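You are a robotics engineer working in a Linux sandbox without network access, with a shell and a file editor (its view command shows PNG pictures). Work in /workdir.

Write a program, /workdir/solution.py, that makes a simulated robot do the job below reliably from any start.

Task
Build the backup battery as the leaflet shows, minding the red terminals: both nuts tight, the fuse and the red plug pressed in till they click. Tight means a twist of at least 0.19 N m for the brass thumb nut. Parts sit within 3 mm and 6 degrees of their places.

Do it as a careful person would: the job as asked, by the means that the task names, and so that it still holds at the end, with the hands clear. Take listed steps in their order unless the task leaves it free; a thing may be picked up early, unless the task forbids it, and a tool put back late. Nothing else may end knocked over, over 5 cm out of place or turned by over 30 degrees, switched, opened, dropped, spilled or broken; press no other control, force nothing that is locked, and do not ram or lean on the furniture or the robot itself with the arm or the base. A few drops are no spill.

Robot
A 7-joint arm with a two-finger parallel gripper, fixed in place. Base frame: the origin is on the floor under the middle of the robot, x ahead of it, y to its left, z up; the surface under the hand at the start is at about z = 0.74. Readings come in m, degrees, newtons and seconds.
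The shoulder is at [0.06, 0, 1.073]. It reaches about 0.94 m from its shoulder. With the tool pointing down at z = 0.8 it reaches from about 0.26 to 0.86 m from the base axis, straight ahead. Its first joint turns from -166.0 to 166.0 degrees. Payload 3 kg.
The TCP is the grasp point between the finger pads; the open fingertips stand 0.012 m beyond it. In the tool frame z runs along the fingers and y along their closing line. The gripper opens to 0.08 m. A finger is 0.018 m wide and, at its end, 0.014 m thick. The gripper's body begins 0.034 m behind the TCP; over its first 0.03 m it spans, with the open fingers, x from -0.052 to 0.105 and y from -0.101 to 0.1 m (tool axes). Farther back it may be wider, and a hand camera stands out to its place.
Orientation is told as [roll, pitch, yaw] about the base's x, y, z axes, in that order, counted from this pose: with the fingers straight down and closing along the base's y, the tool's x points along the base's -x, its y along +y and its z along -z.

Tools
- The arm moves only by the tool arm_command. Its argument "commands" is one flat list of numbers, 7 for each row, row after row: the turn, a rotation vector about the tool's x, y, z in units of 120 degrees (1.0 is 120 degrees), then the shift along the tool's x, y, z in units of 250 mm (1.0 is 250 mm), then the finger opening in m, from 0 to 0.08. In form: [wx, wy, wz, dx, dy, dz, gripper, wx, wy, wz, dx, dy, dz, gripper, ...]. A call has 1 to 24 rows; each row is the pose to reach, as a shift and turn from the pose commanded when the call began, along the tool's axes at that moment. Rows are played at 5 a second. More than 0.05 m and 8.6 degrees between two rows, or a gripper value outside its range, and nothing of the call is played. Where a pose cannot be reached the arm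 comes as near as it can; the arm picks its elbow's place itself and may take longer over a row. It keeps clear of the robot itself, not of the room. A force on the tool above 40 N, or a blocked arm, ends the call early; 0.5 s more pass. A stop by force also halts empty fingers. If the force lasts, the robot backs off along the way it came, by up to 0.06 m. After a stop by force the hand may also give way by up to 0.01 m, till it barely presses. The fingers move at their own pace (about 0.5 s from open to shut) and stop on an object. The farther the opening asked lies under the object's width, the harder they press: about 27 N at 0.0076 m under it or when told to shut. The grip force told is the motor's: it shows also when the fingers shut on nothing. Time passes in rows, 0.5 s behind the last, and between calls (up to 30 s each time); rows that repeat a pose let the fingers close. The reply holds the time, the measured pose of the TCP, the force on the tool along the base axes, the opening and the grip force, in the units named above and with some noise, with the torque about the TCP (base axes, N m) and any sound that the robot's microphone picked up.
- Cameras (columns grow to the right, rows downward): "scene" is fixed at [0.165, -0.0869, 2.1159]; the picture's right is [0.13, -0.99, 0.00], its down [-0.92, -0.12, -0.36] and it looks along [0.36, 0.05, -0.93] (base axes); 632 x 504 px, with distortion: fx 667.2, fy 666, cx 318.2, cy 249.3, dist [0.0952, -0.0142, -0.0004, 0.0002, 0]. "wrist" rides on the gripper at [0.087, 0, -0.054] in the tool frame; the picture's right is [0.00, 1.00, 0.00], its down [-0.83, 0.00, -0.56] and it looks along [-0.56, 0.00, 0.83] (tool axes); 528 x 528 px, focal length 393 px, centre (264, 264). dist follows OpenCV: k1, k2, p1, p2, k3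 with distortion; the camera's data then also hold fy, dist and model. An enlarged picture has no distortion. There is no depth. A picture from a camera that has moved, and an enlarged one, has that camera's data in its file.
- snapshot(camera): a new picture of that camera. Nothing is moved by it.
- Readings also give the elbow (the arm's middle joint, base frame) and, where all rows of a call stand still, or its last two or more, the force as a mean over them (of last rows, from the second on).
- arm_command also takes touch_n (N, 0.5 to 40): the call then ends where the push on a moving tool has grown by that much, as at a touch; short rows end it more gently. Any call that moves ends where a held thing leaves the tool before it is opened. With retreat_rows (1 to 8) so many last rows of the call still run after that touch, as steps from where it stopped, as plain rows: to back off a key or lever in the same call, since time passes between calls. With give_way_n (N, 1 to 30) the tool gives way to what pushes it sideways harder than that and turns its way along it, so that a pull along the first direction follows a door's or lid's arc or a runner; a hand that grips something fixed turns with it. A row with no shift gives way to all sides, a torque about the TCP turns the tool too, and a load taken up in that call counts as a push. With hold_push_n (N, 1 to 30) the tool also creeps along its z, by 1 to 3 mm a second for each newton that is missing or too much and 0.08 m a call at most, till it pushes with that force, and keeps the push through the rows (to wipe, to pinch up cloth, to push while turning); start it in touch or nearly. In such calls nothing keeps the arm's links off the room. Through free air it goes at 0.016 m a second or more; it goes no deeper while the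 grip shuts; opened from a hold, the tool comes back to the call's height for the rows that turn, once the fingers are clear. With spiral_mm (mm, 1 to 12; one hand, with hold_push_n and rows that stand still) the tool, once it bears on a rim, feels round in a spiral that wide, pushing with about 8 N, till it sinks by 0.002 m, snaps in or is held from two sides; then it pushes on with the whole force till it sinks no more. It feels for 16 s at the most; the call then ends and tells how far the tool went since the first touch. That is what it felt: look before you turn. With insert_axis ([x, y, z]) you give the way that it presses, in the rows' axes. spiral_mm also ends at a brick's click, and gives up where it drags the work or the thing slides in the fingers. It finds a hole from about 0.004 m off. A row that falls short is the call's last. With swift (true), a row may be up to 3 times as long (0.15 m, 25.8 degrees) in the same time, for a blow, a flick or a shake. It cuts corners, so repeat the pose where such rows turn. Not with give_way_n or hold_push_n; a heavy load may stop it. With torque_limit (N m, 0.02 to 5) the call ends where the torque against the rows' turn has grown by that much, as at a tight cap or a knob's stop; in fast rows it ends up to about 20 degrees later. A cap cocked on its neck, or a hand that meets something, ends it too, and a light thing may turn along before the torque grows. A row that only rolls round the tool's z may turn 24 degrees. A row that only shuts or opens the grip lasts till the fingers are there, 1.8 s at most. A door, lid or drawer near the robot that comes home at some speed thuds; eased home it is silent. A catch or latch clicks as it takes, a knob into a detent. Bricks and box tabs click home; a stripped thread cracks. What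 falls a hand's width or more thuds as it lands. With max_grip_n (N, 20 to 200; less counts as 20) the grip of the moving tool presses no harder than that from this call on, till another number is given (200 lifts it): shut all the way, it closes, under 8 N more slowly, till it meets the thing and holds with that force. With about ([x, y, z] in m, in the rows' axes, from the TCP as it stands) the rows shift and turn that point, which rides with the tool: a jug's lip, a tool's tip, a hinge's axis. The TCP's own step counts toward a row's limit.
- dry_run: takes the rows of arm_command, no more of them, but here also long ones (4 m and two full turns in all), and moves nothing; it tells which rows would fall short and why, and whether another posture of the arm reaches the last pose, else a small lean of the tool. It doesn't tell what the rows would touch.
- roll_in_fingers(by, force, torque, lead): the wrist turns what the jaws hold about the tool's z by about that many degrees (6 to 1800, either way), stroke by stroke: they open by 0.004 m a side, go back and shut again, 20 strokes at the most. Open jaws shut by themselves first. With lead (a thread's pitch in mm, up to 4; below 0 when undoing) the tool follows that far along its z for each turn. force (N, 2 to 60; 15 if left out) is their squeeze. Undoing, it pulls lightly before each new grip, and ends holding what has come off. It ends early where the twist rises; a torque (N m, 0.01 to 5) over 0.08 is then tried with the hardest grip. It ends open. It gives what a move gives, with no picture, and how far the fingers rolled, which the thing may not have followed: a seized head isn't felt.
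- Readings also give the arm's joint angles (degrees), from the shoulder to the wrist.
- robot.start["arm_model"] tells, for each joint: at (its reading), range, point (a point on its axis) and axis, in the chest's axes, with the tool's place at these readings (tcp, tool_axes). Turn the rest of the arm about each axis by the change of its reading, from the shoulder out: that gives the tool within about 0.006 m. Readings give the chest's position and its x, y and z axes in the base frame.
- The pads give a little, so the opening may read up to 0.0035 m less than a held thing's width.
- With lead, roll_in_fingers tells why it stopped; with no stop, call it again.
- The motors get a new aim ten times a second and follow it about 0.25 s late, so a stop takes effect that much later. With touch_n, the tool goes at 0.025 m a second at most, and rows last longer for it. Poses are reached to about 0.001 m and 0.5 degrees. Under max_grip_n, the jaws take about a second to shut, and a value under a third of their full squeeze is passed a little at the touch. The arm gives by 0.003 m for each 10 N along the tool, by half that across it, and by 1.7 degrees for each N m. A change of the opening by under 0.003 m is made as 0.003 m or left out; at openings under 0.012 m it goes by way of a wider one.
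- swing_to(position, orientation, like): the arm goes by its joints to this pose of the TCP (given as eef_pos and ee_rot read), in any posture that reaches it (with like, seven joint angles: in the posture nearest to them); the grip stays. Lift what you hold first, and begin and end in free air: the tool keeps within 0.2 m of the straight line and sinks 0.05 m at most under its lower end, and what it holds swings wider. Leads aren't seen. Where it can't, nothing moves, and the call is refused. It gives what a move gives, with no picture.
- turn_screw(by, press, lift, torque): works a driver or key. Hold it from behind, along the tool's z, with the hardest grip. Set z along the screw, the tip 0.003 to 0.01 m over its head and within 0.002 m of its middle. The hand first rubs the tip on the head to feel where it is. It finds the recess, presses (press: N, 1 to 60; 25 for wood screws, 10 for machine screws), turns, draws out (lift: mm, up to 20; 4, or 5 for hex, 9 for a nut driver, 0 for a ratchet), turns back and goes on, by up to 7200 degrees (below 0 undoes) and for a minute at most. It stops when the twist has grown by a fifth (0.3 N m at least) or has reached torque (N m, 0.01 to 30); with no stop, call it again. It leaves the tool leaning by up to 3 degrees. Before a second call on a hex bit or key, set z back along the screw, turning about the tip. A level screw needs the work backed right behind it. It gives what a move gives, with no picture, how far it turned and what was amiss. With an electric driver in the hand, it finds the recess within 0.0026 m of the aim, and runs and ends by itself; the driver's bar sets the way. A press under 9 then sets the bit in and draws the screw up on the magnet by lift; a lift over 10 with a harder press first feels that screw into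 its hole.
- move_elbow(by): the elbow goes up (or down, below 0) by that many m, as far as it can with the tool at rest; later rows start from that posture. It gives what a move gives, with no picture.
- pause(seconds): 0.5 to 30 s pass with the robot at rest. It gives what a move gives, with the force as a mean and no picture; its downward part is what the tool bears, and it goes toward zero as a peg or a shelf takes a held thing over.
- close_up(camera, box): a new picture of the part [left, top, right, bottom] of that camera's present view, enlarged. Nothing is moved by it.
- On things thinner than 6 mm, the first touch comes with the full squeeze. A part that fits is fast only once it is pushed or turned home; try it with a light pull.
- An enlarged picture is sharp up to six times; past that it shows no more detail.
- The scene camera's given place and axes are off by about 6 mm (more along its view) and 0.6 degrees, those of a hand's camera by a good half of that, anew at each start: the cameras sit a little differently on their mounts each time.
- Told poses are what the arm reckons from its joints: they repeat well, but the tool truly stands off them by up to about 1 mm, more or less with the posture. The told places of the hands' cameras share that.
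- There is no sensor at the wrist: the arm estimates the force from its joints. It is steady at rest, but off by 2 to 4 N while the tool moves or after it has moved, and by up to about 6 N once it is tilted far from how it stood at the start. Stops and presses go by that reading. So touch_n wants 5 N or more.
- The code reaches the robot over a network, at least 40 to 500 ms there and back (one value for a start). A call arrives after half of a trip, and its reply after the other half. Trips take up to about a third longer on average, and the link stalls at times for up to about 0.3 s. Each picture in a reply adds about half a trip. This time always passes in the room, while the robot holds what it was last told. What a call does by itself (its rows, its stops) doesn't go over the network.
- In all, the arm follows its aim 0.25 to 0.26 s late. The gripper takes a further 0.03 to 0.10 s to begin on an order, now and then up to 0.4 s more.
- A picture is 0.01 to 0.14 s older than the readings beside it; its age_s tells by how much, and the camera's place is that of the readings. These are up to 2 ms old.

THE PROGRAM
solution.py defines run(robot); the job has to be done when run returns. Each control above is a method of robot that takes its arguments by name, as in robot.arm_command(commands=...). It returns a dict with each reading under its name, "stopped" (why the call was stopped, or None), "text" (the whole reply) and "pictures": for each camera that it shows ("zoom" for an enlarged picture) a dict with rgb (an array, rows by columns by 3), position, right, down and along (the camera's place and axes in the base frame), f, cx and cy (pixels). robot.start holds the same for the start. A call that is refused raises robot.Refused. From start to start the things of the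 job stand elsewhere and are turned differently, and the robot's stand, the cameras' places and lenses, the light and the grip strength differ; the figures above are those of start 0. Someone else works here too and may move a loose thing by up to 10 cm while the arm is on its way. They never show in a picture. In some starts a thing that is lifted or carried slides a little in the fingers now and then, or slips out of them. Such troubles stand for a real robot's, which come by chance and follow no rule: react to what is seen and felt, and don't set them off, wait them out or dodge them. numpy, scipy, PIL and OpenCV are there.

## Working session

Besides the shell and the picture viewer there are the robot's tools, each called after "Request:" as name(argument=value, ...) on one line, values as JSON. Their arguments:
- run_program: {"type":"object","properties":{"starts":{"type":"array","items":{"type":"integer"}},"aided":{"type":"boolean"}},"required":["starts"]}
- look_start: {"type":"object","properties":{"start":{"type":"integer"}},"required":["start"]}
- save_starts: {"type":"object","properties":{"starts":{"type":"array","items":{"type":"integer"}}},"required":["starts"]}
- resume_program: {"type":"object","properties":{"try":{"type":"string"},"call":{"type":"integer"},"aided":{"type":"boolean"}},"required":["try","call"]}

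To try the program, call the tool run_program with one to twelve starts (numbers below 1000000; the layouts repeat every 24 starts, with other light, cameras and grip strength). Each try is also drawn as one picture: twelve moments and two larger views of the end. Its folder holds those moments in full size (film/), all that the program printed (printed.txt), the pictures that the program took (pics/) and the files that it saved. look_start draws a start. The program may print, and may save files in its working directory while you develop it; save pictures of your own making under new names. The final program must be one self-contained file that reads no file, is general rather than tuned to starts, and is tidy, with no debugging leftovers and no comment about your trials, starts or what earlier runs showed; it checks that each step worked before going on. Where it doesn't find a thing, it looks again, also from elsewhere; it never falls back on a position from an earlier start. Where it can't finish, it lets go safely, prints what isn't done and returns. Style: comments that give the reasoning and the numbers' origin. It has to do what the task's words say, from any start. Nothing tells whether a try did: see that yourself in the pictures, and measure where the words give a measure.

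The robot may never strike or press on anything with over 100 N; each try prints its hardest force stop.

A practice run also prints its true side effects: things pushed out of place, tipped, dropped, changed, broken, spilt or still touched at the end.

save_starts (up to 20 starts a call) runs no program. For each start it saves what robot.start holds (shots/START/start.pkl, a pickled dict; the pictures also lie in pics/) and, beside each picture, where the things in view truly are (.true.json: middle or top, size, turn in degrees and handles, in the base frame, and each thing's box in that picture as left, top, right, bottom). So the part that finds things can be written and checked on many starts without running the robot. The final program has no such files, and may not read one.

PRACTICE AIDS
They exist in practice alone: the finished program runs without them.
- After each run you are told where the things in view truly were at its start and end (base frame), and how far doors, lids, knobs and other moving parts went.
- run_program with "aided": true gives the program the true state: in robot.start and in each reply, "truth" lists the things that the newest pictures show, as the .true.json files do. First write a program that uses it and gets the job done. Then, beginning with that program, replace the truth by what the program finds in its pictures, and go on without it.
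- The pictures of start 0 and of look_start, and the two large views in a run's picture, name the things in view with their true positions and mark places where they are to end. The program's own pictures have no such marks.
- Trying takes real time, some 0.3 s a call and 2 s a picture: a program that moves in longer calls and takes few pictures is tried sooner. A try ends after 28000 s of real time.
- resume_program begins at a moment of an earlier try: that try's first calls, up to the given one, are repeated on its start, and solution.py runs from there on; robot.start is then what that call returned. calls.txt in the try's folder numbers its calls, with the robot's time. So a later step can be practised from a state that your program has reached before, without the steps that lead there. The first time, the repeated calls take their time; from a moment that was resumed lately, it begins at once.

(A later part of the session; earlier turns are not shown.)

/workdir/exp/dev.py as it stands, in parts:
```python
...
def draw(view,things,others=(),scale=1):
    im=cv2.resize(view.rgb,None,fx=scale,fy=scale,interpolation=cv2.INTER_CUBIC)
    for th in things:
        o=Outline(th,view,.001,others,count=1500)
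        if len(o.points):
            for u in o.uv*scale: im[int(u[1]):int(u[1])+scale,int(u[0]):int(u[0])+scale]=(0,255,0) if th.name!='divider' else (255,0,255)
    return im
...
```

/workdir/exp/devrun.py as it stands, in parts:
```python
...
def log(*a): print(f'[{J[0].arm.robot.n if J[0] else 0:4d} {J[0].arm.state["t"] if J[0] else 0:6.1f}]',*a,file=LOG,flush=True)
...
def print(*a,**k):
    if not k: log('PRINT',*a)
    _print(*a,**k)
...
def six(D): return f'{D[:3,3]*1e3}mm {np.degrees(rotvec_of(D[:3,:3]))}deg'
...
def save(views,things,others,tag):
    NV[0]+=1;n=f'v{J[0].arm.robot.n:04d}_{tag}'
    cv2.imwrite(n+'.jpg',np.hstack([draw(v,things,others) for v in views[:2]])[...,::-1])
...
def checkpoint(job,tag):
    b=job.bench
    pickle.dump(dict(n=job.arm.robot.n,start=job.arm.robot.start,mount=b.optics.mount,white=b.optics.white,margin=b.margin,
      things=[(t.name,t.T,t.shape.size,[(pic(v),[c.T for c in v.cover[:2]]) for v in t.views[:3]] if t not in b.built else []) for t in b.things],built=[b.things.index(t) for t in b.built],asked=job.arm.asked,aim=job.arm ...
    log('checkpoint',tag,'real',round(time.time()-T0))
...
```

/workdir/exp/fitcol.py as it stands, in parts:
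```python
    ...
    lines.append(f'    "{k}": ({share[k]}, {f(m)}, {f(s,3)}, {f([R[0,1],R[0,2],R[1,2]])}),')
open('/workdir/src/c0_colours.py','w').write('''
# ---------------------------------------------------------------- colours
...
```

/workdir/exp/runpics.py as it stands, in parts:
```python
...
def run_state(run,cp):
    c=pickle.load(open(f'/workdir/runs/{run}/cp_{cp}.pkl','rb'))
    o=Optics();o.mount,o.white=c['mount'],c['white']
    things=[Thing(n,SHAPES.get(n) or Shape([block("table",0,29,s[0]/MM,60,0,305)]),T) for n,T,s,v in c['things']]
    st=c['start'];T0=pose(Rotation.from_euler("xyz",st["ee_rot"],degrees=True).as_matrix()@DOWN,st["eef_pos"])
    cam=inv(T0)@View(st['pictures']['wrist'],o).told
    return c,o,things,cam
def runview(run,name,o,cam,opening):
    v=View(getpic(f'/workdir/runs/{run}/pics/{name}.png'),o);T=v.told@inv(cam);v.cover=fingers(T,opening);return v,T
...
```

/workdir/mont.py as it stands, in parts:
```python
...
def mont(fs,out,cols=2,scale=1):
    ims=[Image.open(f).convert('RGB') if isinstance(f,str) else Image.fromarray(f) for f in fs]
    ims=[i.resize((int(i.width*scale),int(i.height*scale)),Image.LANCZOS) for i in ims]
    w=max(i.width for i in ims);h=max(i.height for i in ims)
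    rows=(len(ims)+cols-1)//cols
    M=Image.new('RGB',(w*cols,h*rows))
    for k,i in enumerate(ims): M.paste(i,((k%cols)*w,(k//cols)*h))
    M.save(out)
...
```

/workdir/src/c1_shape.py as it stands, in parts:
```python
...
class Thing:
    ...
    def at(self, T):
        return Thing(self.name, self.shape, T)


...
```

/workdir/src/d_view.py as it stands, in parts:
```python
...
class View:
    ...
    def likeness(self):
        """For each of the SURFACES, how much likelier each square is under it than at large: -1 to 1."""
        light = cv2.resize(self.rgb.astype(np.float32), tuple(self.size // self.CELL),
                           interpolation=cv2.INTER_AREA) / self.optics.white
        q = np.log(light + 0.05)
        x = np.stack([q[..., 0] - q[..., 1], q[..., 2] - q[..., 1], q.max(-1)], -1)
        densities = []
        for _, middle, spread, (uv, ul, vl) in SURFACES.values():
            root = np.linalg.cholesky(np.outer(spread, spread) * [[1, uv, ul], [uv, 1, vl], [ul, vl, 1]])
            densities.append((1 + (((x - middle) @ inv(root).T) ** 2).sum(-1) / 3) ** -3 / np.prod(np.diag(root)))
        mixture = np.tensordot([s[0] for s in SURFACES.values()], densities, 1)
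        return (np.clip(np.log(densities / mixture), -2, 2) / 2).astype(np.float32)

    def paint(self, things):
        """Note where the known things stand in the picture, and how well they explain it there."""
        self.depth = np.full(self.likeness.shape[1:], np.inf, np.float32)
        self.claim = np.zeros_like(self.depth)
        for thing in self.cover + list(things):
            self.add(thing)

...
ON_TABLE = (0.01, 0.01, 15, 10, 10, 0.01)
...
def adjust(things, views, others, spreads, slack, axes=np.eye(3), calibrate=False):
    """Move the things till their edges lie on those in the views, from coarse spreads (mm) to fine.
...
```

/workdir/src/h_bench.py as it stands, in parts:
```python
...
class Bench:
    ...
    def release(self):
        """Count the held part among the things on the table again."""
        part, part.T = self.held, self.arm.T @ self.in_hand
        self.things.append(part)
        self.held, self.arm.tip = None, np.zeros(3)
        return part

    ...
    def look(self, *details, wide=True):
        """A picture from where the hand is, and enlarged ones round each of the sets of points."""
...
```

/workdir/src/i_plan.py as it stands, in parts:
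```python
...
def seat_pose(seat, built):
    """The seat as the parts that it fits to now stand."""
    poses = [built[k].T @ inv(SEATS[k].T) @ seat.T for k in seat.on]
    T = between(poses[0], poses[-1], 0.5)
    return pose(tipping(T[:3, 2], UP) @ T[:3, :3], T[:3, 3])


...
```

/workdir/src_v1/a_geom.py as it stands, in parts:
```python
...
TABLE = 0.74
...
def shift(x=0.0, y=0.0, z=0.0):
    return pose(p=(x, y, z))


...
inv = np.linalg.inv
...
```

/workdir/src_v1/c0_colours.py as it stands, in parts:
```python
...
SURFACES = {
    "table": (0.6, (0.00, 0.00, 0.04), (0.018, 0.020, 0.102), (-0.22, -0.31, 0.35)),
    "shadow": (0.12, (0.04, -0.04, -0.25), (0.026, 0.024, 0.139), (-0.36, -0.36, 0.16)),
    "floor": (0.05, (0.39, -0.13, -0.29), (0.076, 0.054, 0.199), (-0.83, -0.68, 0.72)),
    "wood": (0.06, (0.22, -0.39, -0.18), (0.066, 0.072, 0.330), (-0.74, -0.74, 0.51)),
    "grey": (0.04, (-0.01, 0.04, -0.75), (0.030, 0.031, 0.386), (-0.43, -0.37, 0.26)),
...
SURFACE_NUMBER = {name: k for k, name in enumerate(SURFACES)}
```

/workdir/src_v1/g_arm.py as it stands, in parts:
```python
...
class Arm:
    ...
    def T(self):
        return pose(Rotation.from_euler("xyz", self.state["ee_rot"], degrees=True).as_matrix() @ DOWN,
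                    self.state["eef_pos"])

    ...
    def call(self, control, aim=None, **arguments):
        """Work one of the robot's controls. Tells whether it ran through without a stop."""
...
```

```bash
cd /workdir; cat src/i_plan.py src/j_job.py
```

```text
# ---------------------------------------------------------------- the leaflet's steps

class Seat:
    """Where a part belongs: its pose in the frame's axes (mm), the earlier parts that it fits to
    (0 is the frame, 1 the first cell put in, and so on), and the gate: how far over the seat it first
    meets them. aside is how far it keeps off a pillar till it is past that pillar's top."""

    def __init__(self, label, name, place, on, gate, spin=0, aside=0):
        self.label, self.name, self.on, self.gate, self.aside = label, name, on, gate * MM, aside * MM
        self.T = pose(rz(spin), np.array(place) * MM)


CELL_GATE, DIVIDER_GATE = 42.5 - FLOOR, FLOOR + 88 - RIB_TOP
LINK_Z, LID_Z, LINK_GATE = FLOOR + DISC_TOP, PILLAR_TOP + LID_TOP, POST_TOP - DISC_TOP
SEATS = [
    Seat("the frame", "frame", (0, 0, 0), (), 0),
    # Cells 1 and 3 have their red terminals at the back, then cells 2 and 4 have them in front.
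    Seat("cell 1", "cell", (-1.5 * PITCH, 0, FLOOR), (0,), CELL_GATE, aside=2.5),
    Seat("cell 3", "cell", (0.5 * PITCH, 0, FLOOR), (0,), CELL_GATE),
    Seat("cell 2", "cell", (-0.5 * PITCH, 0, FLOOR), (0,), CELL_GATE, spin=180),
    Seat("cell 4", "cell", (1.5 * PITCH, 0, FLOOR), (0,), CELL_GATE, spin=180, aside=-1.8),
    Seat("the left divider", "divider", (-PITCH, 0, RIB_TOP), (1, 3), DIVIDER_GATE),
    Seat("the middle divider", "divider", (0, 0, RIB_TOP), (3, 2), DIVIDER_GATE),
    Seat("the right divider", "divider", (PITCH, 0, RIB_TOP), (2, 4), DIVIDER_GATE),
    Seat("the rear link", "link", (0, POST_Y, LINK_Z), (3, 2), LINK_GATE),
    Seat("the left front link", "link", (-PITCH, -POST_Y, LINK_Z), (1, 3), LINK_GATE),
    Seat("the right front link", "link", (PITCH, -POST_Y, LINK_Z), (2, 4), LINK_GATE),
    Seat("the lid", "lid", (0, 0, PILLAR_TOP), (0,), STUD_TOP - PILLAR_TOP),
    Seat("the left nut", "nut", (-STUD_X, 0, LID_Z), (0,), STUD_TOP - LID_Z),
    Seat("the right nut", "nut", (STUD_X, 0, LID_Z), (0,), STUD_TOP - LID_Z),
    Seat("the fuse", "fuse", (-SOCKET_X, 0, PILLAR_TOP + FUSE_SEAT - BLADE), (11,), BLADE),
    Seat("the plug", "plug", (SOCKET_X, 0, PILLAR_TOP + PLUG_SEAT - PIN), (11,), PIN),
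]


def seat_pose(seat, built):
    """The seat as the parts that it fits to now stand."""
    poses = [built[k].T @ inv(SEATS[k].T) @ seat.T for k in seat.on]
    T = between(poses[0], poses[-1], 0.5)
    return pose(tipping(T[:3, 2], UP) @ T[:3, :3], T[:3, 3])


# ---------------------------------------------------------------- choosing grips

HOVER = 0.09  # from this far over a grip the hand camera has the part in the middle of its picture
PUT_DOWN = {  # the ways that a part stays put on the bare table
    "cell": [np.eye(3), ry(90), ry(-90), rx(90), rx(-90)], "link": [np.eye(3), rx(90), rx(-90)],
    "nut": [np.eye(3), rx(90)], "lid": [rx(28)], "divider": [ry(90), ry(-90)],
    "fuse": [ry(90), ry(-90)], "plug": [ry(108), ry(-108)]}


def ajar(width):
    """The least opening that frees a part; under 12 mm the jaws would go by way of a wider one."""
    return max(width + 5 * MM, 13 * MM)


def way_up(tools):
    """The way out of a grip: as near to straight up as the pads' faces allow."""
    return unit(UP - tools[..., 2:3, 1] * tools[..., :3, 1])


class Station:
    """A pose of a part, what each grip costs there (inf where it won't do), and the arm's postures."""

    def __init__(self, bench, part, T, grips, seat=None, room=1 * MM):
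        self.T, self.seat = T, seat
        self.rise = HOVER
        if seat:  # 12 mm over the top of all that is built
            top = max(thing.corners[:, 2].max() for thing in bench.built)
            self.rise = top + 12 * MM - part.at(T).corners[:, 2].min()
        tools, kin = T @ grips.poses, bench.arm.kin
        self.costs, self.postures = np.full(len(tools), np.inf), np.zeros((len(tools), 7))
        gaps, ways = np.zeros(len(tools)), way_up(tools) * self.rise
        for width in np.unique(grips.widths):
            k = np.nonzero((grips.widths == width) & (tools[:, 2, 2] < -0.15) & (np.abs(tools[:, 2, 1]) < 0.65))[0]
            k = k[clearance(tools[k], hand(ajar(width)), [TABLE_TOP, part.at(T)], ways[k], 2 * MM) > 0]
            gaps[k] = clearance(tools[k], hand(ajar(width)), bench.obstacles(part), ways[k], 7 * MM)
        k = np.nonzero(gaps > room)[0]
        if len(k):
            low, reached = kin.postures(tools[k])
            high, lifted = kin.solve(pose(p=ways[k]) @ tools[k], low, steps=20)
            lean = np.degrees(np.arccos(-tools[k, 2, 2].clip(-1)))
            cramped = (20 - np.minimum(kin.room(low), kin.room(high))).clip(0) / 14
            cost = (lean / 45) ** 2 + 2 * (1 - gaps[k] / (7 * MM)) ** 2 + 2 * cramped ** 2
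            self.costs[k], self.postures[k] = np.where(reached & lifted, cost, np.inf), high


class Planner:
    REGRIP = 4  # the cost of putting a part down and taking it anew

    def __init__(self, bench):
        self.bench, self.grips = bench, {name: grips_on(name) for name in FACES}

    def goals(self, part, seat, grips, **options):
        T = seat_pose(seat, self.bench.built)
        return [Station(self.bench, part, T @ twin, grips, seat, **options) for twin in TWINS[part.name]]

    def layovers(self, part, grips):
        """Stations on the two barest handy spots of the table."""
        bench = self.bench
        places, radius = bench.places, np.linalg.norm(bench.places[..., :2], axis=2)
        free = np.min([bench.margin.clip(None, 0.15)] + [bench.distance_to(t) for t in bench.things if t is not part], 0)
        merit = free - 0.3 * np.abs(radius - 0.52) - 0.06 * np.linalg.norm(places - bench.built[0].middle, axis=2)
        stations = []
        for _ in range(2):
            spot = places.reshape(-1, 3)[merit.argmax()]
            merit[np.linalg.norm(places - spot, axis=2) < 0.15] = -1
            for k, rest in enumerate(PUT_DOWN[part.name]):
                if k == 0 or angle_between(rest[2], part.T[2, :3]) < 100:
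                    R = np.array([rz(yaw) @ rest for yaw in range(0, 360, 45)])
                    stations += [Station(bench, part, T, grips) for T in laid(part.shape, R, np.tile(spot[:2], (8, 1)), 0)]
        return stations

    def onward(self, goals, layovers, grips):
        """For each station, the cost of the cheapest chain of grips from there to a goal."""
        stations = goals + layovers
        left = np.r_[np.zeros(len(goals)), np.full(len(layovers), np.inf)]
        costs = np.array([station.costs for station in stations])
        for _ in range(3):
            arriving = (costs + left[:, None]).min(0) + grips.costs
            left = np.minimum(left, (costs + arriving).min(1) + self.REGRIP)
        return stations, costs + left[:, None]

    def plan(self, parts, seat):
        """Which of the parts to take, with which grip, and the station to take it to; None if none will do."""
        grips = self.grips[seat.name]
        goals = self.goals(parts[0], seat, grips)
        starts = [Station(self.bench, part, part.T, grips) for part in parts]
        stations, costs = self.onward(goals, [], grips)
        totals = np.array([start.costs for start in starts])[:, None] + grips.costs + costs
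        if totals.min() > 2 * self.REGRIP:
            stations, costs = self.onward(goals, self.layovers(parts[0], grips), grips)
            totals = np.array([start.costs for start in starts])[:, None] + grips.costs + costs
        if np.isfinite(totals.min()):
            p, s, g = np.unravel_index(totals.argmin(), totals.shape)
            self.cost = totals.min()
            return parts[p], Grips(grips.poses[[g]], grips.widths[[g]], [0]), stations[s]


# ---------------------------------------------------------------- the job

class Job:
    def __init__(self, robot):
        self.arm = Arm(robot)
        self.bench = Bench(self.arm)
        self.planner = Planner(self.bench)

    def take(self, part, grip):
        """Hover over the part, look, go down and grip it."""
        arm, bench = self.arm, self.bench
        G, width = grip.poses[0], grip.widths[0]
        tool, station = part.T @ G, Station(bench, part, part.T, grip)
        arm.set_jaws(max(width + 14 * MM, 0.05))
        bench.travel(pose(p=way_up(tool) * HOVER) @ tool, station.postures[0])
        bench.inspect(part)
        tool = part.T @ G
        if np.isinf(Station(bench, part, part.T, grip, room=0.5 * MM).costs[0]) or gap(arm.T, tool)[1] > 20:
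            raise Setback(f"the {part.name} lies otherwise than it seemed")
        way = way_up(tool)
        openings = [ajar(width) + extra * MM for extra in (0, 3, 6, 10)]
        gaps = [clearance(tool, hand(o), bench.obstacles(part)[1:], way * HOVER, 3 * MM)[0] for o in openings]
        arm.set_jaws(max(o for o, g in zip(openings, gaps) if g >= gaps[0] - 0.1 * MM))
        bench.go(pose(p=way * 0.04) @ tool)
        if not (arm.feel(pose(p=way * 0.006) @ tool) and arm.feel(tool)):
            arm.move(pose(p=way * HOVER) @ tool)
            raise Setback(f"the fingers met something on the way to the {part.name}")
        arm.set_jaws(0)
        if not -5 * MM < arm.opening - width < 2 * MM:
            arm.set_jaws(ajar(width) + 3 * MM)
            arm.move(pose(p=way * HOVER) @ tool)
            raise Setback(f"the grip on the {part.name} failed")
        bench.things.remove(part)
        bench.held, bench.in_hand, bench.load_edges, part.views = part, inv(G), 1.0, []
        arm.feel(shift(z=0.02) @ tool)
        bench.go(pose(p=way * HOVER) @ tool)

    def load_corners(self):
        return self.bench.held.at(self.arm.T @ self.bench.in_hand).corners

    def let_go(self, width):
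        arm, bench = self.arm, self.bench
        bench.check_hold()
        bench.release()
        arm.set_jaws(ajar(width))
        way = way_up(arm.aim)
        arm.feel(pose(p=way * 0.025) @ arm.aim)
        bench.go(pose(p=way * (HOVER - 0.025)) @ arm.aim)

    def put_down(self, station, width):
        arm, bench = self.arm, self.bench
        bench.sight_load(bench.look(self.load_corners(), wide=False))
        grip = Grips([inv(bench.in_hand)], [width], [0])
        tool = station.T @ grip.poses[0]
        bench.travel(shift(z=HOVER) @ tool, Station(bench, bench.held, station.T, grip, room=0).postures[0])
        bench.sight_load(bench.look(self.load_corners(), wide=False))
        tool = station.T @ inv(bench.in_hand)
        bench.go(shift(z=0.02) @ tool)
        arm.feel(tool)
        self.let_go(width)

    def insert(self, station, width):
        arm, bench, seat = self.arm, self.bench, station.seat
        twin = min(TWINS[seat.name], key=lambda twin: gap(seat_pose(seat, bench.built) @ twin, station.T)[1])

        def tool(up, x=0.0, y=0.0):
            return seat_pose(seat, bench.built) @ shift(x, y, up) @ twin @ inv(bench.in_hand)

        def sight():
            views = bench.look(np.vstack([self.load_corners(), bench.held.at(tool(seat.gate) @ bench.in_hand).corners]))
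            bench.sight_load(views)
            bench.sight_battery(views, seat)

        grip = Grips([inv(bench.in_hand)], [width], [0])
        bench.travel(tool(station.rise), Station(bench, bench.held, station.T, grip, seat, room=0).postures[0])
        sight()
        if seat.aside:
            past = (PILLAR_TOP - FLOOR - 10) * MM
            aside = seat.aside * np.cos(np.radians(heading(seat.T[:3, 0])))
            if not arm.feel(tool(past + 0.02, aside), tool(past, aside), tool(past - 0.03, aside / 3)):
                raise Setback("met the pillar")
        if station.rise > seat.gate + 0.025:
            if not arm.feel(tool(seat.gate + 0.012)):
                raise Setback("met something over the seat")
            sight()
        for attempt in range(5):
            for _ in range(4):
                arm.feel(tool(seat.gate + 0.005))
                arm.feel(tool(seat.gate + 0.0015))
                if np.linalg.norm((arm.T @ bench.in_hand - tool(0) @ bench.in_hand)[:2, 3]) < 0.3 * MM:
                    break
            if arm.feel(tool(seat.gate - 0.005)) and arm.feel(tool(0.006)):
                arm.feel(tool(0))
                break
            arm.move(tool(seat.gate + 0.008))
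            sight()
        else:
            raise Setback("it won't go in")
        self.let_go(width)

    def verify(self, part, seat):
        bench = self.bench
        views = bench.look(part.corners)
        bench.sight_battery(views, seat)
        part.T = min((seat_pose(seat, bench.built) @ twin for twin in TWINS[seat.name]), key=lambda T: gap(T, part.T)[1])
        nominal = part.T
        edges = adjust([part], views, bench.things, (2, 1, 0.5), (2, 2, 2, 1.5, 1.5, 1.5))[0]
        self.result = edges, inv(nominal) @ part.T
        part.T = min((part.T @ twin for twin in TWINS[seat.name]), key=lambda T: gap(T, seat_pose(seat, bench.built))[1])
        bench.built.append(part)

    def install(self, seat):
        bench = self.bench
        for _ in range(8):
            try:
                parts = [part for part in bench.named(seat.name) if part not in bench.built]
                if not parts:
                    views = bench.sweep()
                    bench.paint(views)
                    bench.gather(views, seat.name)
                    continue
                plan = self.planner.plan(parts, seat)
                if plan is None:
                    raise Setback("no grip will do")
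                part, grip, station = plan
                self.take(part, grip)
                if station.seat is None:
                    self.put_down(station, grip.widths[0])
                    continue
                self.insert(station, grip.widths[0])
                self.verify(part, seat)
                return True
            except Setback as setback:
                print(f"{seat.label}: {setback}")
                if bench.held:
                    raise
        return False
```

```bash
cd /workdir; cat exp/devrun.py exp/hooks.py exp/runpics.py exp/dev.py exp/load.py build.py; echo ------; cat tmp/x.py
```

```text
import os,pickle,time,sys,traceback,copy
exec(open('/workdir/exp/dev.py').read())
np.set_printoptions(precision=2,suppress=True,linewidth=170)
START=os.getcwd().split('start')[-1]
LOG=open('log.txt','w');T0=time.time();J=[None];NV=[0]
def log(*a): print(f'[{J[0].arm.robot.n if J[0] else 0:4d} {J[0].arm.state["t"] if J[0] else 0:6.1f}]',*a,file=LOG,flush=True)
_print=print
def print(*a,**k):
    if not k: log('PRINT',*a)
    _print(*a,**k)
class Counting:
    def __init__(s,r,start=None,n=0): s.r=r;s.start=start or r.start;s.n=n;s.Refused=r.Refused;s.truth=s.start.get('truth')
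    def __getattr__(s,k):
        def f(**a):
            s.n+=1;r=getattr(s.r,k)(**a)
            if r.get('truth'): s.truth=r['truth']
            extra=[l for l in r['text'].split('\n') if l.split(':')[0] not in KNOWN] if k not in('snapshot','close_up') else []
            if r.get('stopped') or extra: log('   !',k,r.get('stopped'),'F',r.get('wrist_force'),'g',r.get('opening'),extra)
            return r
        return f
KNOWN={'t','eef_pos','ee_rot','wrist_force','mean force','torque','opening','grip_force','joint angles','elbow','chest position','chest axes',"joints allow a turn about the tool's z of",'truth'}
def six(D): return f'{D[:3,3]*1e3}mm {np.degrees(rotvec_of(D[:3,:3]))}deg'
def after(cls,name):
    def deco(f):
        old=getattr(cls,name)
        def new(self,*a,**k):
            pre=f(self,*a,**k)
            if pre is not None: next(pre)
            r=old(self,*a,**k)
            if pre is not None:
                try: pre.send(r)
                except StopIteration: pass
            return r
        setattr(cls,name,new)
    return deco
def save(views,things,others,tag):
    NV[0]+=1;n=f'v{J[0].arm.robot.n:04d}_{tag}'
    cv2.imwrite(n+'.jpg',np.hstack([draw(v,things,others) for v in views[:2]])[...,::-1])
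def pic(v): return dict(rgb=v.rgb,position=v.told[:3,3],right=v.told[:3,0],down=v.told[:3,1],along=v.told[:3,2],f=v.f,cx=v.middle[0],cy=v.middle[1])
def checkpoint(job,tag):
    b=job.bench
    pickle.dump(dict(n=job.arm.robot.n,start=job.arm.robot.start,mount=b.optics.mount,white=b.optics.white,margin=b.margin,
      things=[(t.name,t.T,t.shape.size,[(pic(v),[c.T for c in v.cover[:2]]) for v in t.views[:3]] if t not in b.built else []) for t in b.things],built=[b.things.index(t) for t in b.built],asked=job.arm.asked,aim=job.arm.aim),open(f'cp_{tag}.pkl','wb'))
    log('checkpoint',tag,'real',round(time.time()-T0))
def restore(robot,path):
    c=pickle.load(open(path,'rb'));job=Job(Counting(robot,c['start'],c['n']));b=job.bench;J[0]=job
    b.optics.mount,b.optics.white,b.margin=c['mount'],c['white'],c['margin']
    for name,T,size,views in c['things']:
        b.things.append(Thing(name,SHAPES.get(name) or Shape([block("table",0,29,size[0]/MM,60,0,305)]),T))
        b.things[-1].views=[View(p,b.optics,[Thing('finger',FINGER,T) for T in cov]) for p,cov in views]
    b.built=[b.things[k] for k in c['built']];job.arm.asked=c['asked']
    if robot.start is not c['start']: job.arm.call('pause',c['aim'],seconds=.5)
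    return job
@after(Planner,'plan')
def _(s,parts,seat):
    t=time.time();r=yield
    if r:
        part,g,st=r;A=part.T@g.poses[0];B=st.T@g.poses[0]
        log('plan',seat.label,'cost %.1f'%s.cost,'at',part.middle,'w',g.widths[0]*1e3,'tcp',g.poses[0][:3,3]*1e3,'lean %.0f>%.0f'%(angle_between(A[:3,2],-UP),angle_between(B[:3,2],-UP)),'seat' if st.seat else f'table {st.T[:3,3]}','%.1fs'%(time.time()-t))
@after(Bench,'inspect')
def _(s,part):
    old=part.T;yield
    log('  inspect',np.array(s.fit),six(inv(old)@part.T),'lift %.1f tilt %.0f'%(part.lift*1e3,angle_between(part.T[:3,2],UP)));save(part.views,[part],s.things,'insp')
@after(Bench,'sight_load')
def _(s,views):
    old=s.in_hand;yield
    log('  load %.2f'%s.load_edges,six(inv(old)@s.in_hand),'g',s.arm.opening)
@after(Bench,'sight_battery')
def _(s,views,seat):
    old=seat_pose(seat,s.built);yield
    log('  battery',np.array(s.fit),six(inv(old)@seat_pose(seat,s.built)));save(views,s.built+views[0].cover[2:],s.things,'bat')
@after(Job,'verify')
def _(s,part,seat):
    yield
    log('VERIFY',seat.label,'%.2f'%s.result[0],six(s.result[1]))
@after(Bench,'survey')
def _(b):
    yield
    log('mount',six(b.optics.mount),' '.join(t.name for t in b.things))
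import json
from PIL import Image
def getpic(path):
    p=json.load(open(path.replace('.png','.json')));p['rgb']=np.array(Image.open(path).convert('RGB'));return p
def run_state(run,cp):
    c=pickle.load(open(f'/workdir/runs/{run}/cp_{cp}.pkl','rb'))
    o=Optics();o.mount,o.white=c['mount'],c['white']
    things=[Thing(n,SHAPES.get(n) or Shape([block("table",0,29,s[0]/MM,60,0,305)]),T) for n,T,s,v in c['things']]
    st=c['start'];T0=pose(Rotation.from_euler("xyz",st["ee_rot"],degrees=True).as_matrix()@DOWN,st["eef_pos"])
    cam=inv(T0)@View(st['pictures']['wrist'],o).told
    return c,o,things,cam
def runview(run,name,o,cam,opening):
    v=View(getpic(f'/workdir/runs/{run}/pics/{name}.png'),o);T=v.told@inv(cam);v.cover=fingers(T,opening);return v,T
def six(D): return f'{D[:3,3]*1e3}mm {np.degrees(rotvec_of(D[:3,:3]))}deg'
class FakeRobot:
    Refused=RuntimeError
    def __init__(s,start): s.start=start
def offline_job(run,cp):
    c,o,things,cam=run_state(run,cp)
    job=Job(FakeRobot(c['start']));b=job.bench;b.optics.mount,b.optics.white,b.margin=o.mount,o.white,c['margin']
    b.things=things;b.built=[things[k] for k in c['built']]
    return job
def callpics(run):
    """call number -> picture name"""
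    calls=[l.split() for l in open(f'/workdir/runs/{run}/calls.txt')]
    shots=[int(c[0]) for c in calls if c and c[-1] in('snapshot','close_up')]
    fs=sorted(glob.glob(f'/workdir/runs/{run}/pics/*.png'),key=lambda f:int(os.path.basename(f).split('_')[0]))
    fs=[os.path.basename(f)[:-4] for f in fs if 'scene' not in f]
    return dict(zip(shots[::-1],fs[::-1]))
TRUE={'battery frame':'frame','blue battery cell':'cell','green cell divider':'divider','orange cell link':'link','black battery lid':'lid','brass thumb nut':'nut','yellow fuse':'fuse','red isolator plug':'plug','link board':'rail','fuse block':'holder','lid rest':'stand'}
def draw(view,things,others=(),scale=1):
    im=cv2.resize(view.rgb,None,fx=scale,fy=scale,interpolation=cv2.INTER_CUBIC)
    for th in things:
        o=Outline(th,view,.001,others,count=1500)
        if len(o.points):
            for u in o.uv*scale: im[int(u[1]):int(u[1])+scale,int(u[0]):int(u[0])+scale]=(0,255,0) if th.name!='divider' else (255,0,255)
    return im
def versus(th,truth):
    c=[t for t in truth if TRUE.get(t['name'])==th.name]
    tilt=angle_between(th.T[:3,2],UP)
    s=f"{th.name:7s} {th.middle.round(3)} yaw {heading(th.T[:3,0]):5.0f} tilt {tilt:4.0f} lift {th.lift*1e3:4.1f}"
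    if c:
        t=min(c,key=lambda t:np.linalg.norm(th.middle-t['centre']))
        s+=f" | err {((th.middle-t['centre'])*1e3).round(1)} yaw {t['yaw']:.0f} tilt {t['tilt']}"
    return s
def draw_belief(view,th,others=(),scale=2,spread=.5):
    im=cv2.resize(view.rgb,None,fx=scale,fy=scale,interpolation=cv2.INTER_CUBIC)
    o=Outline(th,view,3*spread*MM,others)
    if len(o.points):
        w,b=o.match(np.zeros(len(o.points)),spread*MM)
        for u,x in zip(o.uv*scale,b): cv2.circle(im,(int(u[0]),int(u[1])),2,(0,int(255*x),int(255*(1-x))),-1)
    return im
import glob,pickle,sys,os,time
sys.path.insert(0,'/workdir')
from mont import mont
def source(): return ''.join(open(f).read() for f in sorted(glob.glob('/workdir/src/*.py')))
for _f in sorted(glob.glob('/workdir/src/*.py')): exec(compile(open(_f).read(),_f,'exec'))
np.set_printoptions(precision=3,suppress=True,linewidth=160)
"""build.py            -> solution.py from src/
   build.py a.py b.py  -> the same, with development files appended"""
import glob,sys
s=''.join(open(f).read() for f in sorted(glob.glob('/workdir/src/*.py')))
for f in sys.argv[1:]: s+='\n\n'+open(f).read()
compile(s,'solution.py','exec');open('/workdir/solution.py','w').write(s);print(s.count('\n'),'lines')
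------
def run(robot):
    job=restore(robot,'/workdir/runs/015_start0/cp_11.pkl');arm,bench=job.arm,job.bench
    try:
        seat=SEATS[12];nut=min(bench.named('nut'),key=lambda t:-t.middle[1])
        S=seat_pose(seat,bench.built)
        # a vertical grip, closing line 45 degrees short of the frame's y
        best=None
        for a in (45,225):
            Gs=pose(rz(a)@DOWN,(0,0,.0155));q,ok=arm.kin.postures(S@Gs);log(a,q,ok)
            if ok[0] and (best is None or abs(q[0,6]+90)<best[0]): best=abs(q[0,6]+90),Gs,q[0]
        _,Gs,qs=best
        for p in ((.564,.326),(.47,.21)): bench.things.append(Thing('link',SHAPES['link'],shift(*p,TABLE)))
        bench.check_around=lambda *a:None
        g=job.planner.grips['nut'];st=Station(bench,nut,nut.T,g);lay=job.planner.layovers(nut,g)[:8]
        tot=np.array([st.costs+g.costs+l.costs for l in lay]);l,k=np.unravel_index(tot.argmin(),tot.shape);log(tot.min(),lay[l].T[:3,3])
        job.take(nut,Grips(g.poses[[k]],[.025],[0]));job.put_down(lay[l],.025)
        opts=Grips([pose(rz(a)@DOWN,(0,0,.0135)) for a in range(0,360,15)],[.025]*24,[0]*24)
        st=Station(bench,nut,nut.T,opts);g=st.costs.argmin();grip=Grips(opts.poses[[g]],[.025],[0])
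        job.take(nut,grip)
        spin=pose(Gs[:3,:3]@grip.poses[0][:3,:3].T)
        tool=lambda up: seat_pose(seat,bench.built)@shift(z=up)@spin@inv(bench.in_hand)
        bench.travel(tool(seat.gate+.025),qs)
        def sight():
            views=bench.look(np.vstack([job.load_corners(),bench.held.at(tool(seat.gate)@bench.in_hand).corners]));bench.sight_load(views);bench.sight_battery(views,seat)
        sight();arm.feel(tool(seat.gate+.008));sight()
        for _ in range(2): arm.feel(tool(seat.gate+.005));arm.feel(tool(seat.gate+.0015))
        H=lambda: (inv(seat_pose(seat,bench.built))@arm.T@bench.in_hand)
        log('over',six(H()))
        arm.feel(tool(seat.gate-.012),force=6);log('touch',six(H()),arm.state['wrist_force']);sight();log('seen',six(H()))
        nut=bench.held;ih=bench.in_hand
        for k in range(3):
            arm.call('roll_in_fingers',by=360,lead=1.0);log('rolled',six(H()),arm.q,arm.state['wrist_force'],arm.opening)
            views=bench.look(nut.at(arm.T@ih).corners);n=nut.at(arm.T@ih)
            e=adjust([n],views,bench.things,(3,1.5,.8,.5),(3,3,.01,2,2,5));log('  nut',e,six(inv(seat_pose(seat,bench.built))@n.T));save(views,[n],bench.things,'nut')
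    except Exception: log(traceback.format_exc())
```

```bash
cd /workdir; cat runs/018_start0/log.txt | cut -c1-220; ls runs/018_start0 runs/018_start0/pics | head -60; cat mont.py
```

```text
[ 445  617.3] 45 [[ -4.42  19.15   0.   120.14   0.    40.71  38.53]] [ True]
[ 445  617.3] 225 [[  -4.42   19.14    0.    120.15    0.     40.71 -141.46]] [ True]
[ 445  617.3] 1.607870141997922 [0.38 0.37 0.74]
[ 450  624.7]   inspect [0.78 0.81] [-0.28 -0.04 -0.  ]mm [-0.    0.   -4.92]deg lift -0.0 tilt 0
[ 458  635.8]   load 0.64 [-1.64 -1.39  0.2 ]mm [ 0.01  0.36 -0.1 ]deg g 0.0239
[ 462  643.5]   load 0.54 [-0.68 -0.43 -0.19]mm [-0.2   0.2  -0.14]deg g 0.0239
[ 483  669.9] Traceback (most recent call last):
  File "solution.py", line 1757, in run
    job.take(nut,grip)
    ~~~~~~~~^^^^^^^^^^
  File "solution.py", line 1532, in take
    bench.inspect(part)
    ~~~~~~~~~~~~~^^^^^^
  File "solution.py", line 1684, in new
    r=old(self,*a,**k)
  File "solution.py", line 1333, in inspect
    raise Setback(f"the {part.name} had been moved")
<run_path>.Setback: the nut had been moved

runs/018_start0:
calls.txt
film
film.png
log.txt
pics
printed.txt
solution.py
v0450_insp.jpg

runs/018_start0/pics:
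496_wrist.json
496_wrist.png
501_wrist.json
501_wrist.png
502_zoom.json
502_zoom.png
510_zoom.json
510_zoom.png
514_zoom.json
514_zoom.png
525_wrist.json
525_wrist.png
526_zoom.json
526_zoom.png
530_wrist.json
530_wrist.png
533_wrist.json
533_wrist.png
536_wrist.json
536_wrist.png
import sys
from PIL import Image
def mont(fs,out,cols=2,scale=1):
    ims=[Image.open(f).convert('RGB') if isinstance(f,str) else Image.fromarray(f) for f in fs]
    ims=[i.resize((int(i.width*scale),int(i.height*scale)),Image.LANCZOS) for i in ims]
    w=max(i.width for i in ims);h=max(i.height for i in ims)
    rows=(len(ims)+cols-1)//cols
    M=Image.new('RGB',(w*cols,h*rows))
    for k,i in enumerate(ims): M.paste(i,((k%cols)*w,(k//cols)*h))
    M.save(out)
if __name__=='__main__':
    mont(sys.argv[4:],sys.argv[1],int(sys.argv[2]),float(sys.argv[3]))
```

```bash
cd /workdir; P=runs/018_start0/pics; python3 mont.py tmp/m.png 3 0.8 $P/501_wrist.png $P/502_zoom.png $P/510_zoom.png $P/514_zoom.png $P/525_wrist.png $P/526_zoom.png
```

```text
(no output)
```

View /workdir/tmp/m.png

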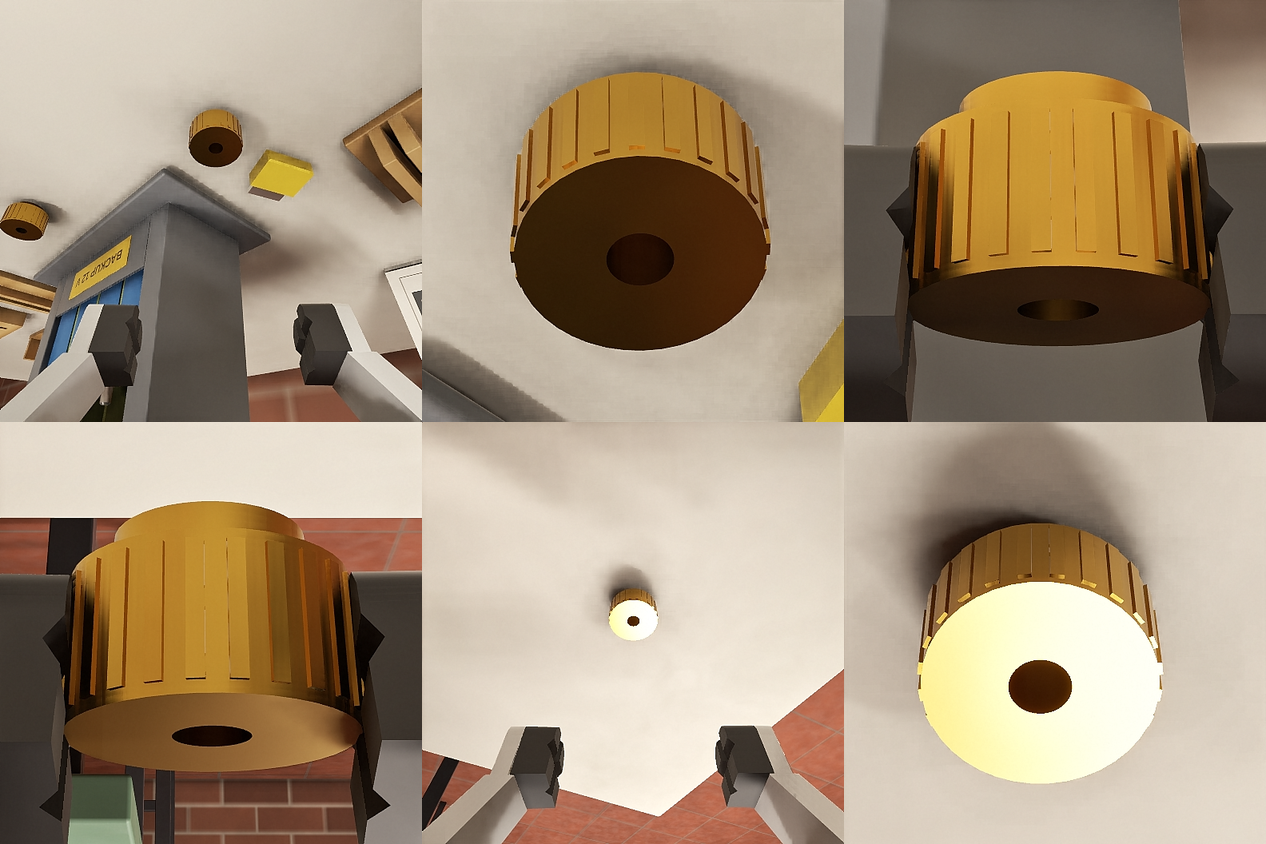

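```bash
cd /workdir; cat > tmp/a.py <<'E'
exec(open('/workdir/exp/load.py').read())
from PIL import Image
for s in range(12):
    fs=glob.glob(f'shots/{s}/pics/*wrist.png')
    im=np.array(Image.open(fs[0]).convert('RGB'));print(s,(im.max(2)>=250).mean().round(3),(im[...,:2].min(2)>=245).mean().round(3),np.percentile(im.reshape(-1,3),80,axis=0))
for s in (0,1,27,6,31,8,35):
    v,t=pickle.load(open(f'tmp/survey_{s}.pkl','rb'))
    print(s,[float((x['pic']['rgb'].max(2)>=250).mean().round(2)) for x in v])
im=np.array(Image.open('runs/018_start0/pics/526_zoom.png').convert('RGB'));print(im[330,140:400:20])
E
python3 tmp/a.py
```

```text
0 0.001 0.001 [201. 188. 171.]
1 0.0 0.0 [191. 179. 164.]
2 0.001 0.0 [205. 190. 171.]
3 0.0 0.0 [193. 186. 167.]
4 0.0 0.0 [208. 204. 187.]
5 0.0 0.0 [199. 190. 176.]
6 0.0 0.0 [185. 170. 150.]
7 0.0 0.0 [212. 188. 165.]
8 0.0 0.0 [176. 171. 153.]
9 0.0 0.0 [185. 185. 179.]
10 0.0 0.0 [170. 163. 148.]
11 0.0 0.0 [181. 183. 177.]
0 [0.0, 0.0, 0.0, 0.01, 0.0, 0.0, 0.0, 0.0, 0.0, 0.0, 0.0, 0.0, 0.0]
1 [0.0, 0.0, 0.0, 0.0, 0.0, 0.0, 0.0, 0.0, 0.0, 0.0, 0.0, 0.0, 0.0]
27 [0.0, 0.0, 0.0, 0.0, 0.0, 0.0, 0.0, 0.0, 0.0, 0.0, 0.0, 0.0]
6 [0.0, 0.0, 0.0, 0.0, 0.0, 0.0, 0.0, 0.0, 0.0, 0.0, 0.0]
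31 [0.0, 0.0, 0.0, 0.0, 0.0, 0.0, 0.0, 0.0, 0.0, 0.0, 0.0, 0.03]
8 [0.0, 0.0, 0.0, 0.0, 0.0, 0.0, 0.0, 0.0, 0.0, 0.0, 0.0]
35 [0.0, 0.0, 0.0, 0.0, 0.0, 0.0, 0.0, 0.0, 0.0, 0.0, 0.0, 0.0]
[[255 247 171]
 [254 248 180]
 [254 252 196]
 [255 255 207]
 [ 58  22   2]
 [ 60  26   3]
 [ 63  29   2]
 [ 80  40   2]
 [255 254 236]
 [255 255 239]
 [255 254 239]
 [253 254 241]
 [255 255 245]]
```

```bash
cd /workdir; python3 - <<'E'
import re
p='src/d_view.py';s=open(p).read()
old=s[s.index('        light = cv2.resize(self.rgb.astype'):s.index('    def paint(self, things)')]
new='''        colours = cv2.resize(self.rgb.astype(np.float32), tuple(self.size // self.CELL), interpolation=cv2.INTER_AREA)
        q = np.log(colours / self.optics.white + 0.05)
        x = np.stack([q[..., 0] - q[..., 1], q[..., 2] - q[..., 1], q.max(-1)], -1)
        densities = []
        for _, middle, spread, (uv, ul, vl) in SURFACES.values():
            root = np.linalg.cholesky(np.outer(spread, spread) * [[1, uv, ul], [uv, 1, vl], [ul, vl, 1]])
            densities.append((1 + (((x - middle) @ inv(root).T) ** 2).sum(-1) / 3) ** -3 / np.prod(np.diag(root)))
        mixture = np.tensordot([s[0] for s in SURFACES.values()], densities, 1)
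        likeness = (np.clip(np.log(densities / mixture), -2, 2) / 2).astype(np.float32)
        glare = (colours[..., 0] > 245) & (colours[..., 1] > 215)  # any glossy face may mirror a lamp
        for name in GLOSSY:
            likeness[SURFACE_NUMBER[name], glare] = 0.4
        return likeness

'''
s=s.replace(old,new);open(p,'w').write(s)
p='src/c0_colours.py';s=open(p).read()
s=s.rstrip('\n')+'\nGLOSSY = ("steel", "orange", "copper", "brass")\n\n';open(p,'w').write(s)
p='tmp/x.py';s=open(p).read()
s=s.replace("(0,0,.0135)","(0,0,.019)")
old=s[s.index("        for k in range(3):\n            arm.call('roll"):s.index("    except Exception")]
new='''        checkpoint(job,'touch')
        bench.release();bench.things.remove(nut)
        for by,lead in ((70,1),(70,1),(360,1),(360,1),(720,1)):
            arm.call('roll_in_fingers',by=by,lead=lead);log('rolled',by,six(H()),arm.q,arm.state['wrist_force'],arm.opening)
            views=bench.look(nut.at(arm.T@ih).corners);n=nut.at(arm.T@ih)
            e=adjust([n],views,bench.things,(3,1.5,.8,.5),(3,3,.01,2,2,5));log('  nut',e,six(inv(seat_pose(seat,bench.built))@n.T));save(views,[n],bench.things,'nut')
'''
s=s.replace(old,new);open(p,'w').write(s)
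E
python3 build.py exp/devrun.py exp/hooks.py tmp/x.py
```

```text
1780 lines
```

Request:
resume_program(try="015_start0", call=444)

```text
start 0: the program ran to its end; ended at 687 s after 47 calls; force stops 0; side effects: none; picture: runs/019_start0/film.png
truly, at the start (base frame, m): battery frame middle [0.643, -0.114, 0.821], turned -88.0 degrees; blue battery cell middle [0.621, 0.326, 0.79], turned -75.0 degrees; blue battery cell middle [0.581, 0.108, 0.79], turned 83.0 degrees; blue battery cell middle [0.762, 0.168, 0.79], turned -168.0 degrees; blue battery cell middle [0.578, 0.268, 0.79], turned 90.0 degrees; green cell divider middle [0.669, 0.164, 0.796], turned -85.0 degrees; orange cell link middle [0.48, -0.413, 0.753], turned -170.0 degrees; green cell divider middle [0.673, 0.121, 0.796], turned -85.0 degrees; orange cell link middle [0.74, -0.192, 0.753], turned -6.0 degrees; green cell divider middle [0.676, 0.084, 0.796], turned -85.0 degrees; orange cell link middle [0.756, -0.143, 0.753], turned -152.0 degrees; black battery lid middle [0.878, -0.243, 0.764], turned -4.0 degrees; brass thumb nut middle [0.59, 0.016, 0.748], turned -86.0 degrees; brass thumb nut middle [0.556, -0.122, 0.748], turned -64.0 degrees; yellow fuse middle [0.641, 0.019, 0.744], turned -65.0 degrees; red isolator plug middle [0.461, -0.355, 0.749], turned 105.0 degrees
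truly, at the end (base frame, m): battery frame middle [0.643, -0.114, 0.821], turned -88.0 degrees; blue battery cell middle [0.643, -0.099, 0.799], turned 92.0 degrees; blue battery cell middle [0.645, -0.16, 0.799], turned 92.0 degrees; blue battery cell middle [0.644, -0.129, 0.799], turned -88.0 degrees; blue battery cell middle [0.641, -0.069, 0.799], turned -88.0 degrees; orange cell link middle [0.564, 0.326, 0.747], turned 22.0 degrees; orange cell link middle [0.47, 0.21, 0.753], turned 48.0 degrees; black battery lid middle [0.644, -0.114, 0.878], turned -87.0 degrees; brass thumb nut middle [0.376, 0.376, 0.748], turned 51.0 degrees; brass thumb nut middle [0.556, -0.122, 0.748], turned -64.0 degrees; yellow fuse middle [0.641, 0.019, 0.744], turned -65.0 degrees; red isolator plug middle [0.461, -0.355, 0.749], turned 105.0 degrees
```

```bash
cd /workdir; cat runs/019_start0/log.txt | cut -c1-250; ls runs/019_start0 runs/019_start0/pics
```

```text
[ 445  617.4] 45 [[ -4.42  19.15   0.   120.14   0.    40.71  38.53]] [ True]
[ 445  617.4] 225 [[  -4.42   19.14    0.    120.15    0.     40.71 -141.46]] [ True]
[ 445  617.4] 1.607870141997922 [0.38 0.37 0.74]
[ 450  624.9]   inspect [0.79 0.82] [-0.26 -0.09 -0.  ]mm [-0.   -0.   -7.52]deg lift -0.0 tilt 0
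[ 458  636.0]   load 0.65 [-1.17 -1.39  0.57]mm [-0.31  0.23  0.07]deg g 0.0242
[ 462  643.7]   load 0.57 [-0.33 -0.34  0.04]mm [-0.46 -0.01  0.36]deg g 0.0242
[ 473  659.9]   inspect [0.84 0.83] [ 1.41  2.49 -0.44]mm [ 0.07 -0.21  2.73]deg lift -0.0 tilt 0
[ 479  667.6]    ! arm_command stopped in row 2: the held thing left the tool; the commanded pose is now the measured one F [0.5, 1.6, -1.6] g 0.0 ['stopped in row 2: the held thing left the tool; the commanded pose is now the measured one']
[ 491  687.0] Traceback (most recent call last):
  File "solution.py", line 1762, in run
    job.take(nut,grip)
    ~~~~~~~~^^^^^^^^^^
  File "solution.py", line 1557, in take
    bench.go(pose(p=way * HOVER) @ tool)
    ~~~~~~~~^^^^^^^^^^^^^^^^^^^^^^^^^^^^
  File "solution.py", line 1138, in go
    self.check_hold()
    ~~~~~~~~~~~~~~~^^
  File "solution.py", line 1149, in check_hold
    raise Setback(f"the {part.name} slipped out of the fingers")
<run_path>.Setback: the nut slipped out of the fingers

runs/019_start0:
calls.txt
film
film.png
log.txt
pics
printed.txt
solution.py
v0450_insp.jpg
v0473_insp.jpg

runs/019_start0/pics:
496_wrist.json
496_wrist.png
501_wrist.json
501_wrist.png
502_zoom.json
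502_zoom.png
510_zoom.json
510_zoom.png
514_zoom.json
514_zoom.png
525_wrist.json
525_wrist.png
526_zoom.json
526_zoom.png
538_wrist.json
538_wrist.png
542_wrist.json
542_wrist.png
545_wrist.json
545_wrist.png
```

```bash
cd /workdir; cat > tmp/a.py <<'E'
exec(open('/workdir/exp/load.py').read());exec(open('/workdir/exp/dev.py').read());exec(open('/workdir/exp/runpics.py').read())
run='019_start0'
c,o,things,cam=run_state('015_start0',11)
ims=[]
nut=max([t for t in things if t.name=='nut'],key=lambda t:t.middle[1])
def show(v,t,s=2): ims.append(draw(v,[t],scale=s))
v,T=runview(run,'502_zoom',o,cam,.05);adjust([nut],[v],[],(2,1,.5,.3),ON_TABLE);show(v,nut)
n2=nut.at(shift(.376,.376,TABLE));v,T=runview(run,'526_zoom',o,cam,.05);adjust([n2],[v],[],(4,2,1,.5,.3),ON_TABLE);show(v,n2)
mont(ims,'tmp/m.png',2,.7)
print(open('exp/fitdims.py').read()[:3000])
E
python3 tmp/a.py
```

```text
for f in 'a_geom c_shape d_view'.split(): exec(open(f'/workdir/src/{f}.py').read())
exec(open('/workdir/exp/dims.py').read())
import pickle,sys,os,copy
sys.path.insert(0,'/workdir')
from mont import mont
MOUNT=np.eye(4)
def draw(view,items,others=(),crop=None):
    im=view.rgb.copy()
    for sh,T in items:
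        o=Outline(sh,T,view,.001,others,count=2500)
        for u in o.uv: 
            im[int(u[1]),int(u[0])]=(0,255,0) if sh.colours[0]!='green' else (255,0,255)
    return im
def bundle(objs,P,free,spreads,cam=True,verbose=True):
    """objs: dicts name,T,views,flat ; free: {name:[params]}"""
    keys=[(n,k) for n in free for k in free[n]]
    for sp in spreads:
        sh={n:build(n,P[n]) for n in set(o['name'] for o in objs)}
        dsh={}
        for n,k in keys:
            p=dict(P[n]);p[k]+=.05;dsh[n,k]=build(n,p)
        N=6+6*len(objs)+len(keys);H=np.zeros((N,N));b=np.zeros(N);stats=[]
        for i,o in enumerate(objs):
            S=sh[o['name']];T=o['T'];ws=[];rs=[]
            others=[(sh[q['name']],q['T']) for q in objs if q is not o and q.get('world',0)==o.get('world',0) and not q.get('ghost')]
            for v in o['views']:
                ol=Outline(S,T,v,3*sp*MM,others,count=700)
                if not len(ol.uv): continue
                C=inv(v.camera);loc=apply(C@T,ol.points)
                r,w=ol.match(np.zeros(len(loc)),sp*MM)
                J=np.zeros((len(r),N))
                for j in range(6):
                    e=np.zeros(6);e[j]=1e-5
                    J[:,j]=ol.moved(apply(inv(nudge(e)),loc))/1e-5
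                    J[:,6+6*i+j]=ol.moved(apply(C@T@nudge(e),ol.points))/1e-5
                for j,(n,k) in enumerate(keys):
                    if n==o['name']: J[:,6+6*len(objs)+j]=ol.moved(apply(C@T,dsh[n,k].edge_points(ol.edge,ol.share)))/.05e-3
                H+=J.T@(J*w[:,None]);b+=J.T@(w*r);ws.append(w);rs.append(r)
            ws=np.concatenate(ws);rs=np.concatenate(rs);stats.append(f"{o['name']}:{ws.mean():.2f}/{np.sqrt((ws*rs**2).sum()/ws.sum())*1e3:.2f}")
        d=np.r_[[1e-3]*3,[.1]*3,np.tile([1e-4]*3+[.1]*3,len(objs)),[2.]*len(keys)]
        if not cam: d[:6]=1e9
        for i,o in enumerate(objs):
            if o.get('flat'): d[6+6*i:8+6*i]=1e6
            if o.get('flat')==2: d[11+6*i]=1e9
            if o['name']=='nut': d[8+6*i]=1e6
            if o.get('fixed'): d[6+6*i:12+6*i]=1e9
        x=np.linalg.solve(H+np.diag(d),b)
        MOUNT[:]=MOUNT@nudge(x[:6])
        for i,o in enumerate(objs): o['T']=o['T']@nudge(x[6+6*i:12+6*i])
        for j,(n,k) in enumerate(keys): P[n][k]+=x[6+6*len(objs)+j]*1e3
    if verbose:
        print(' '.join(stats));print('mount',np.degrees(rotvec_of(MOUNT[:3,:3])).round(2),(MOUNT[:3,3]*1e3).round(2))
        for n in free: print(n,' '.join(f'{k}={v:.2f}' for k,v in P[n].items()))
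def at(name,P,c,R): 
    return pose(R,np.array(c)-R@build(name,P[name]).centre)
```

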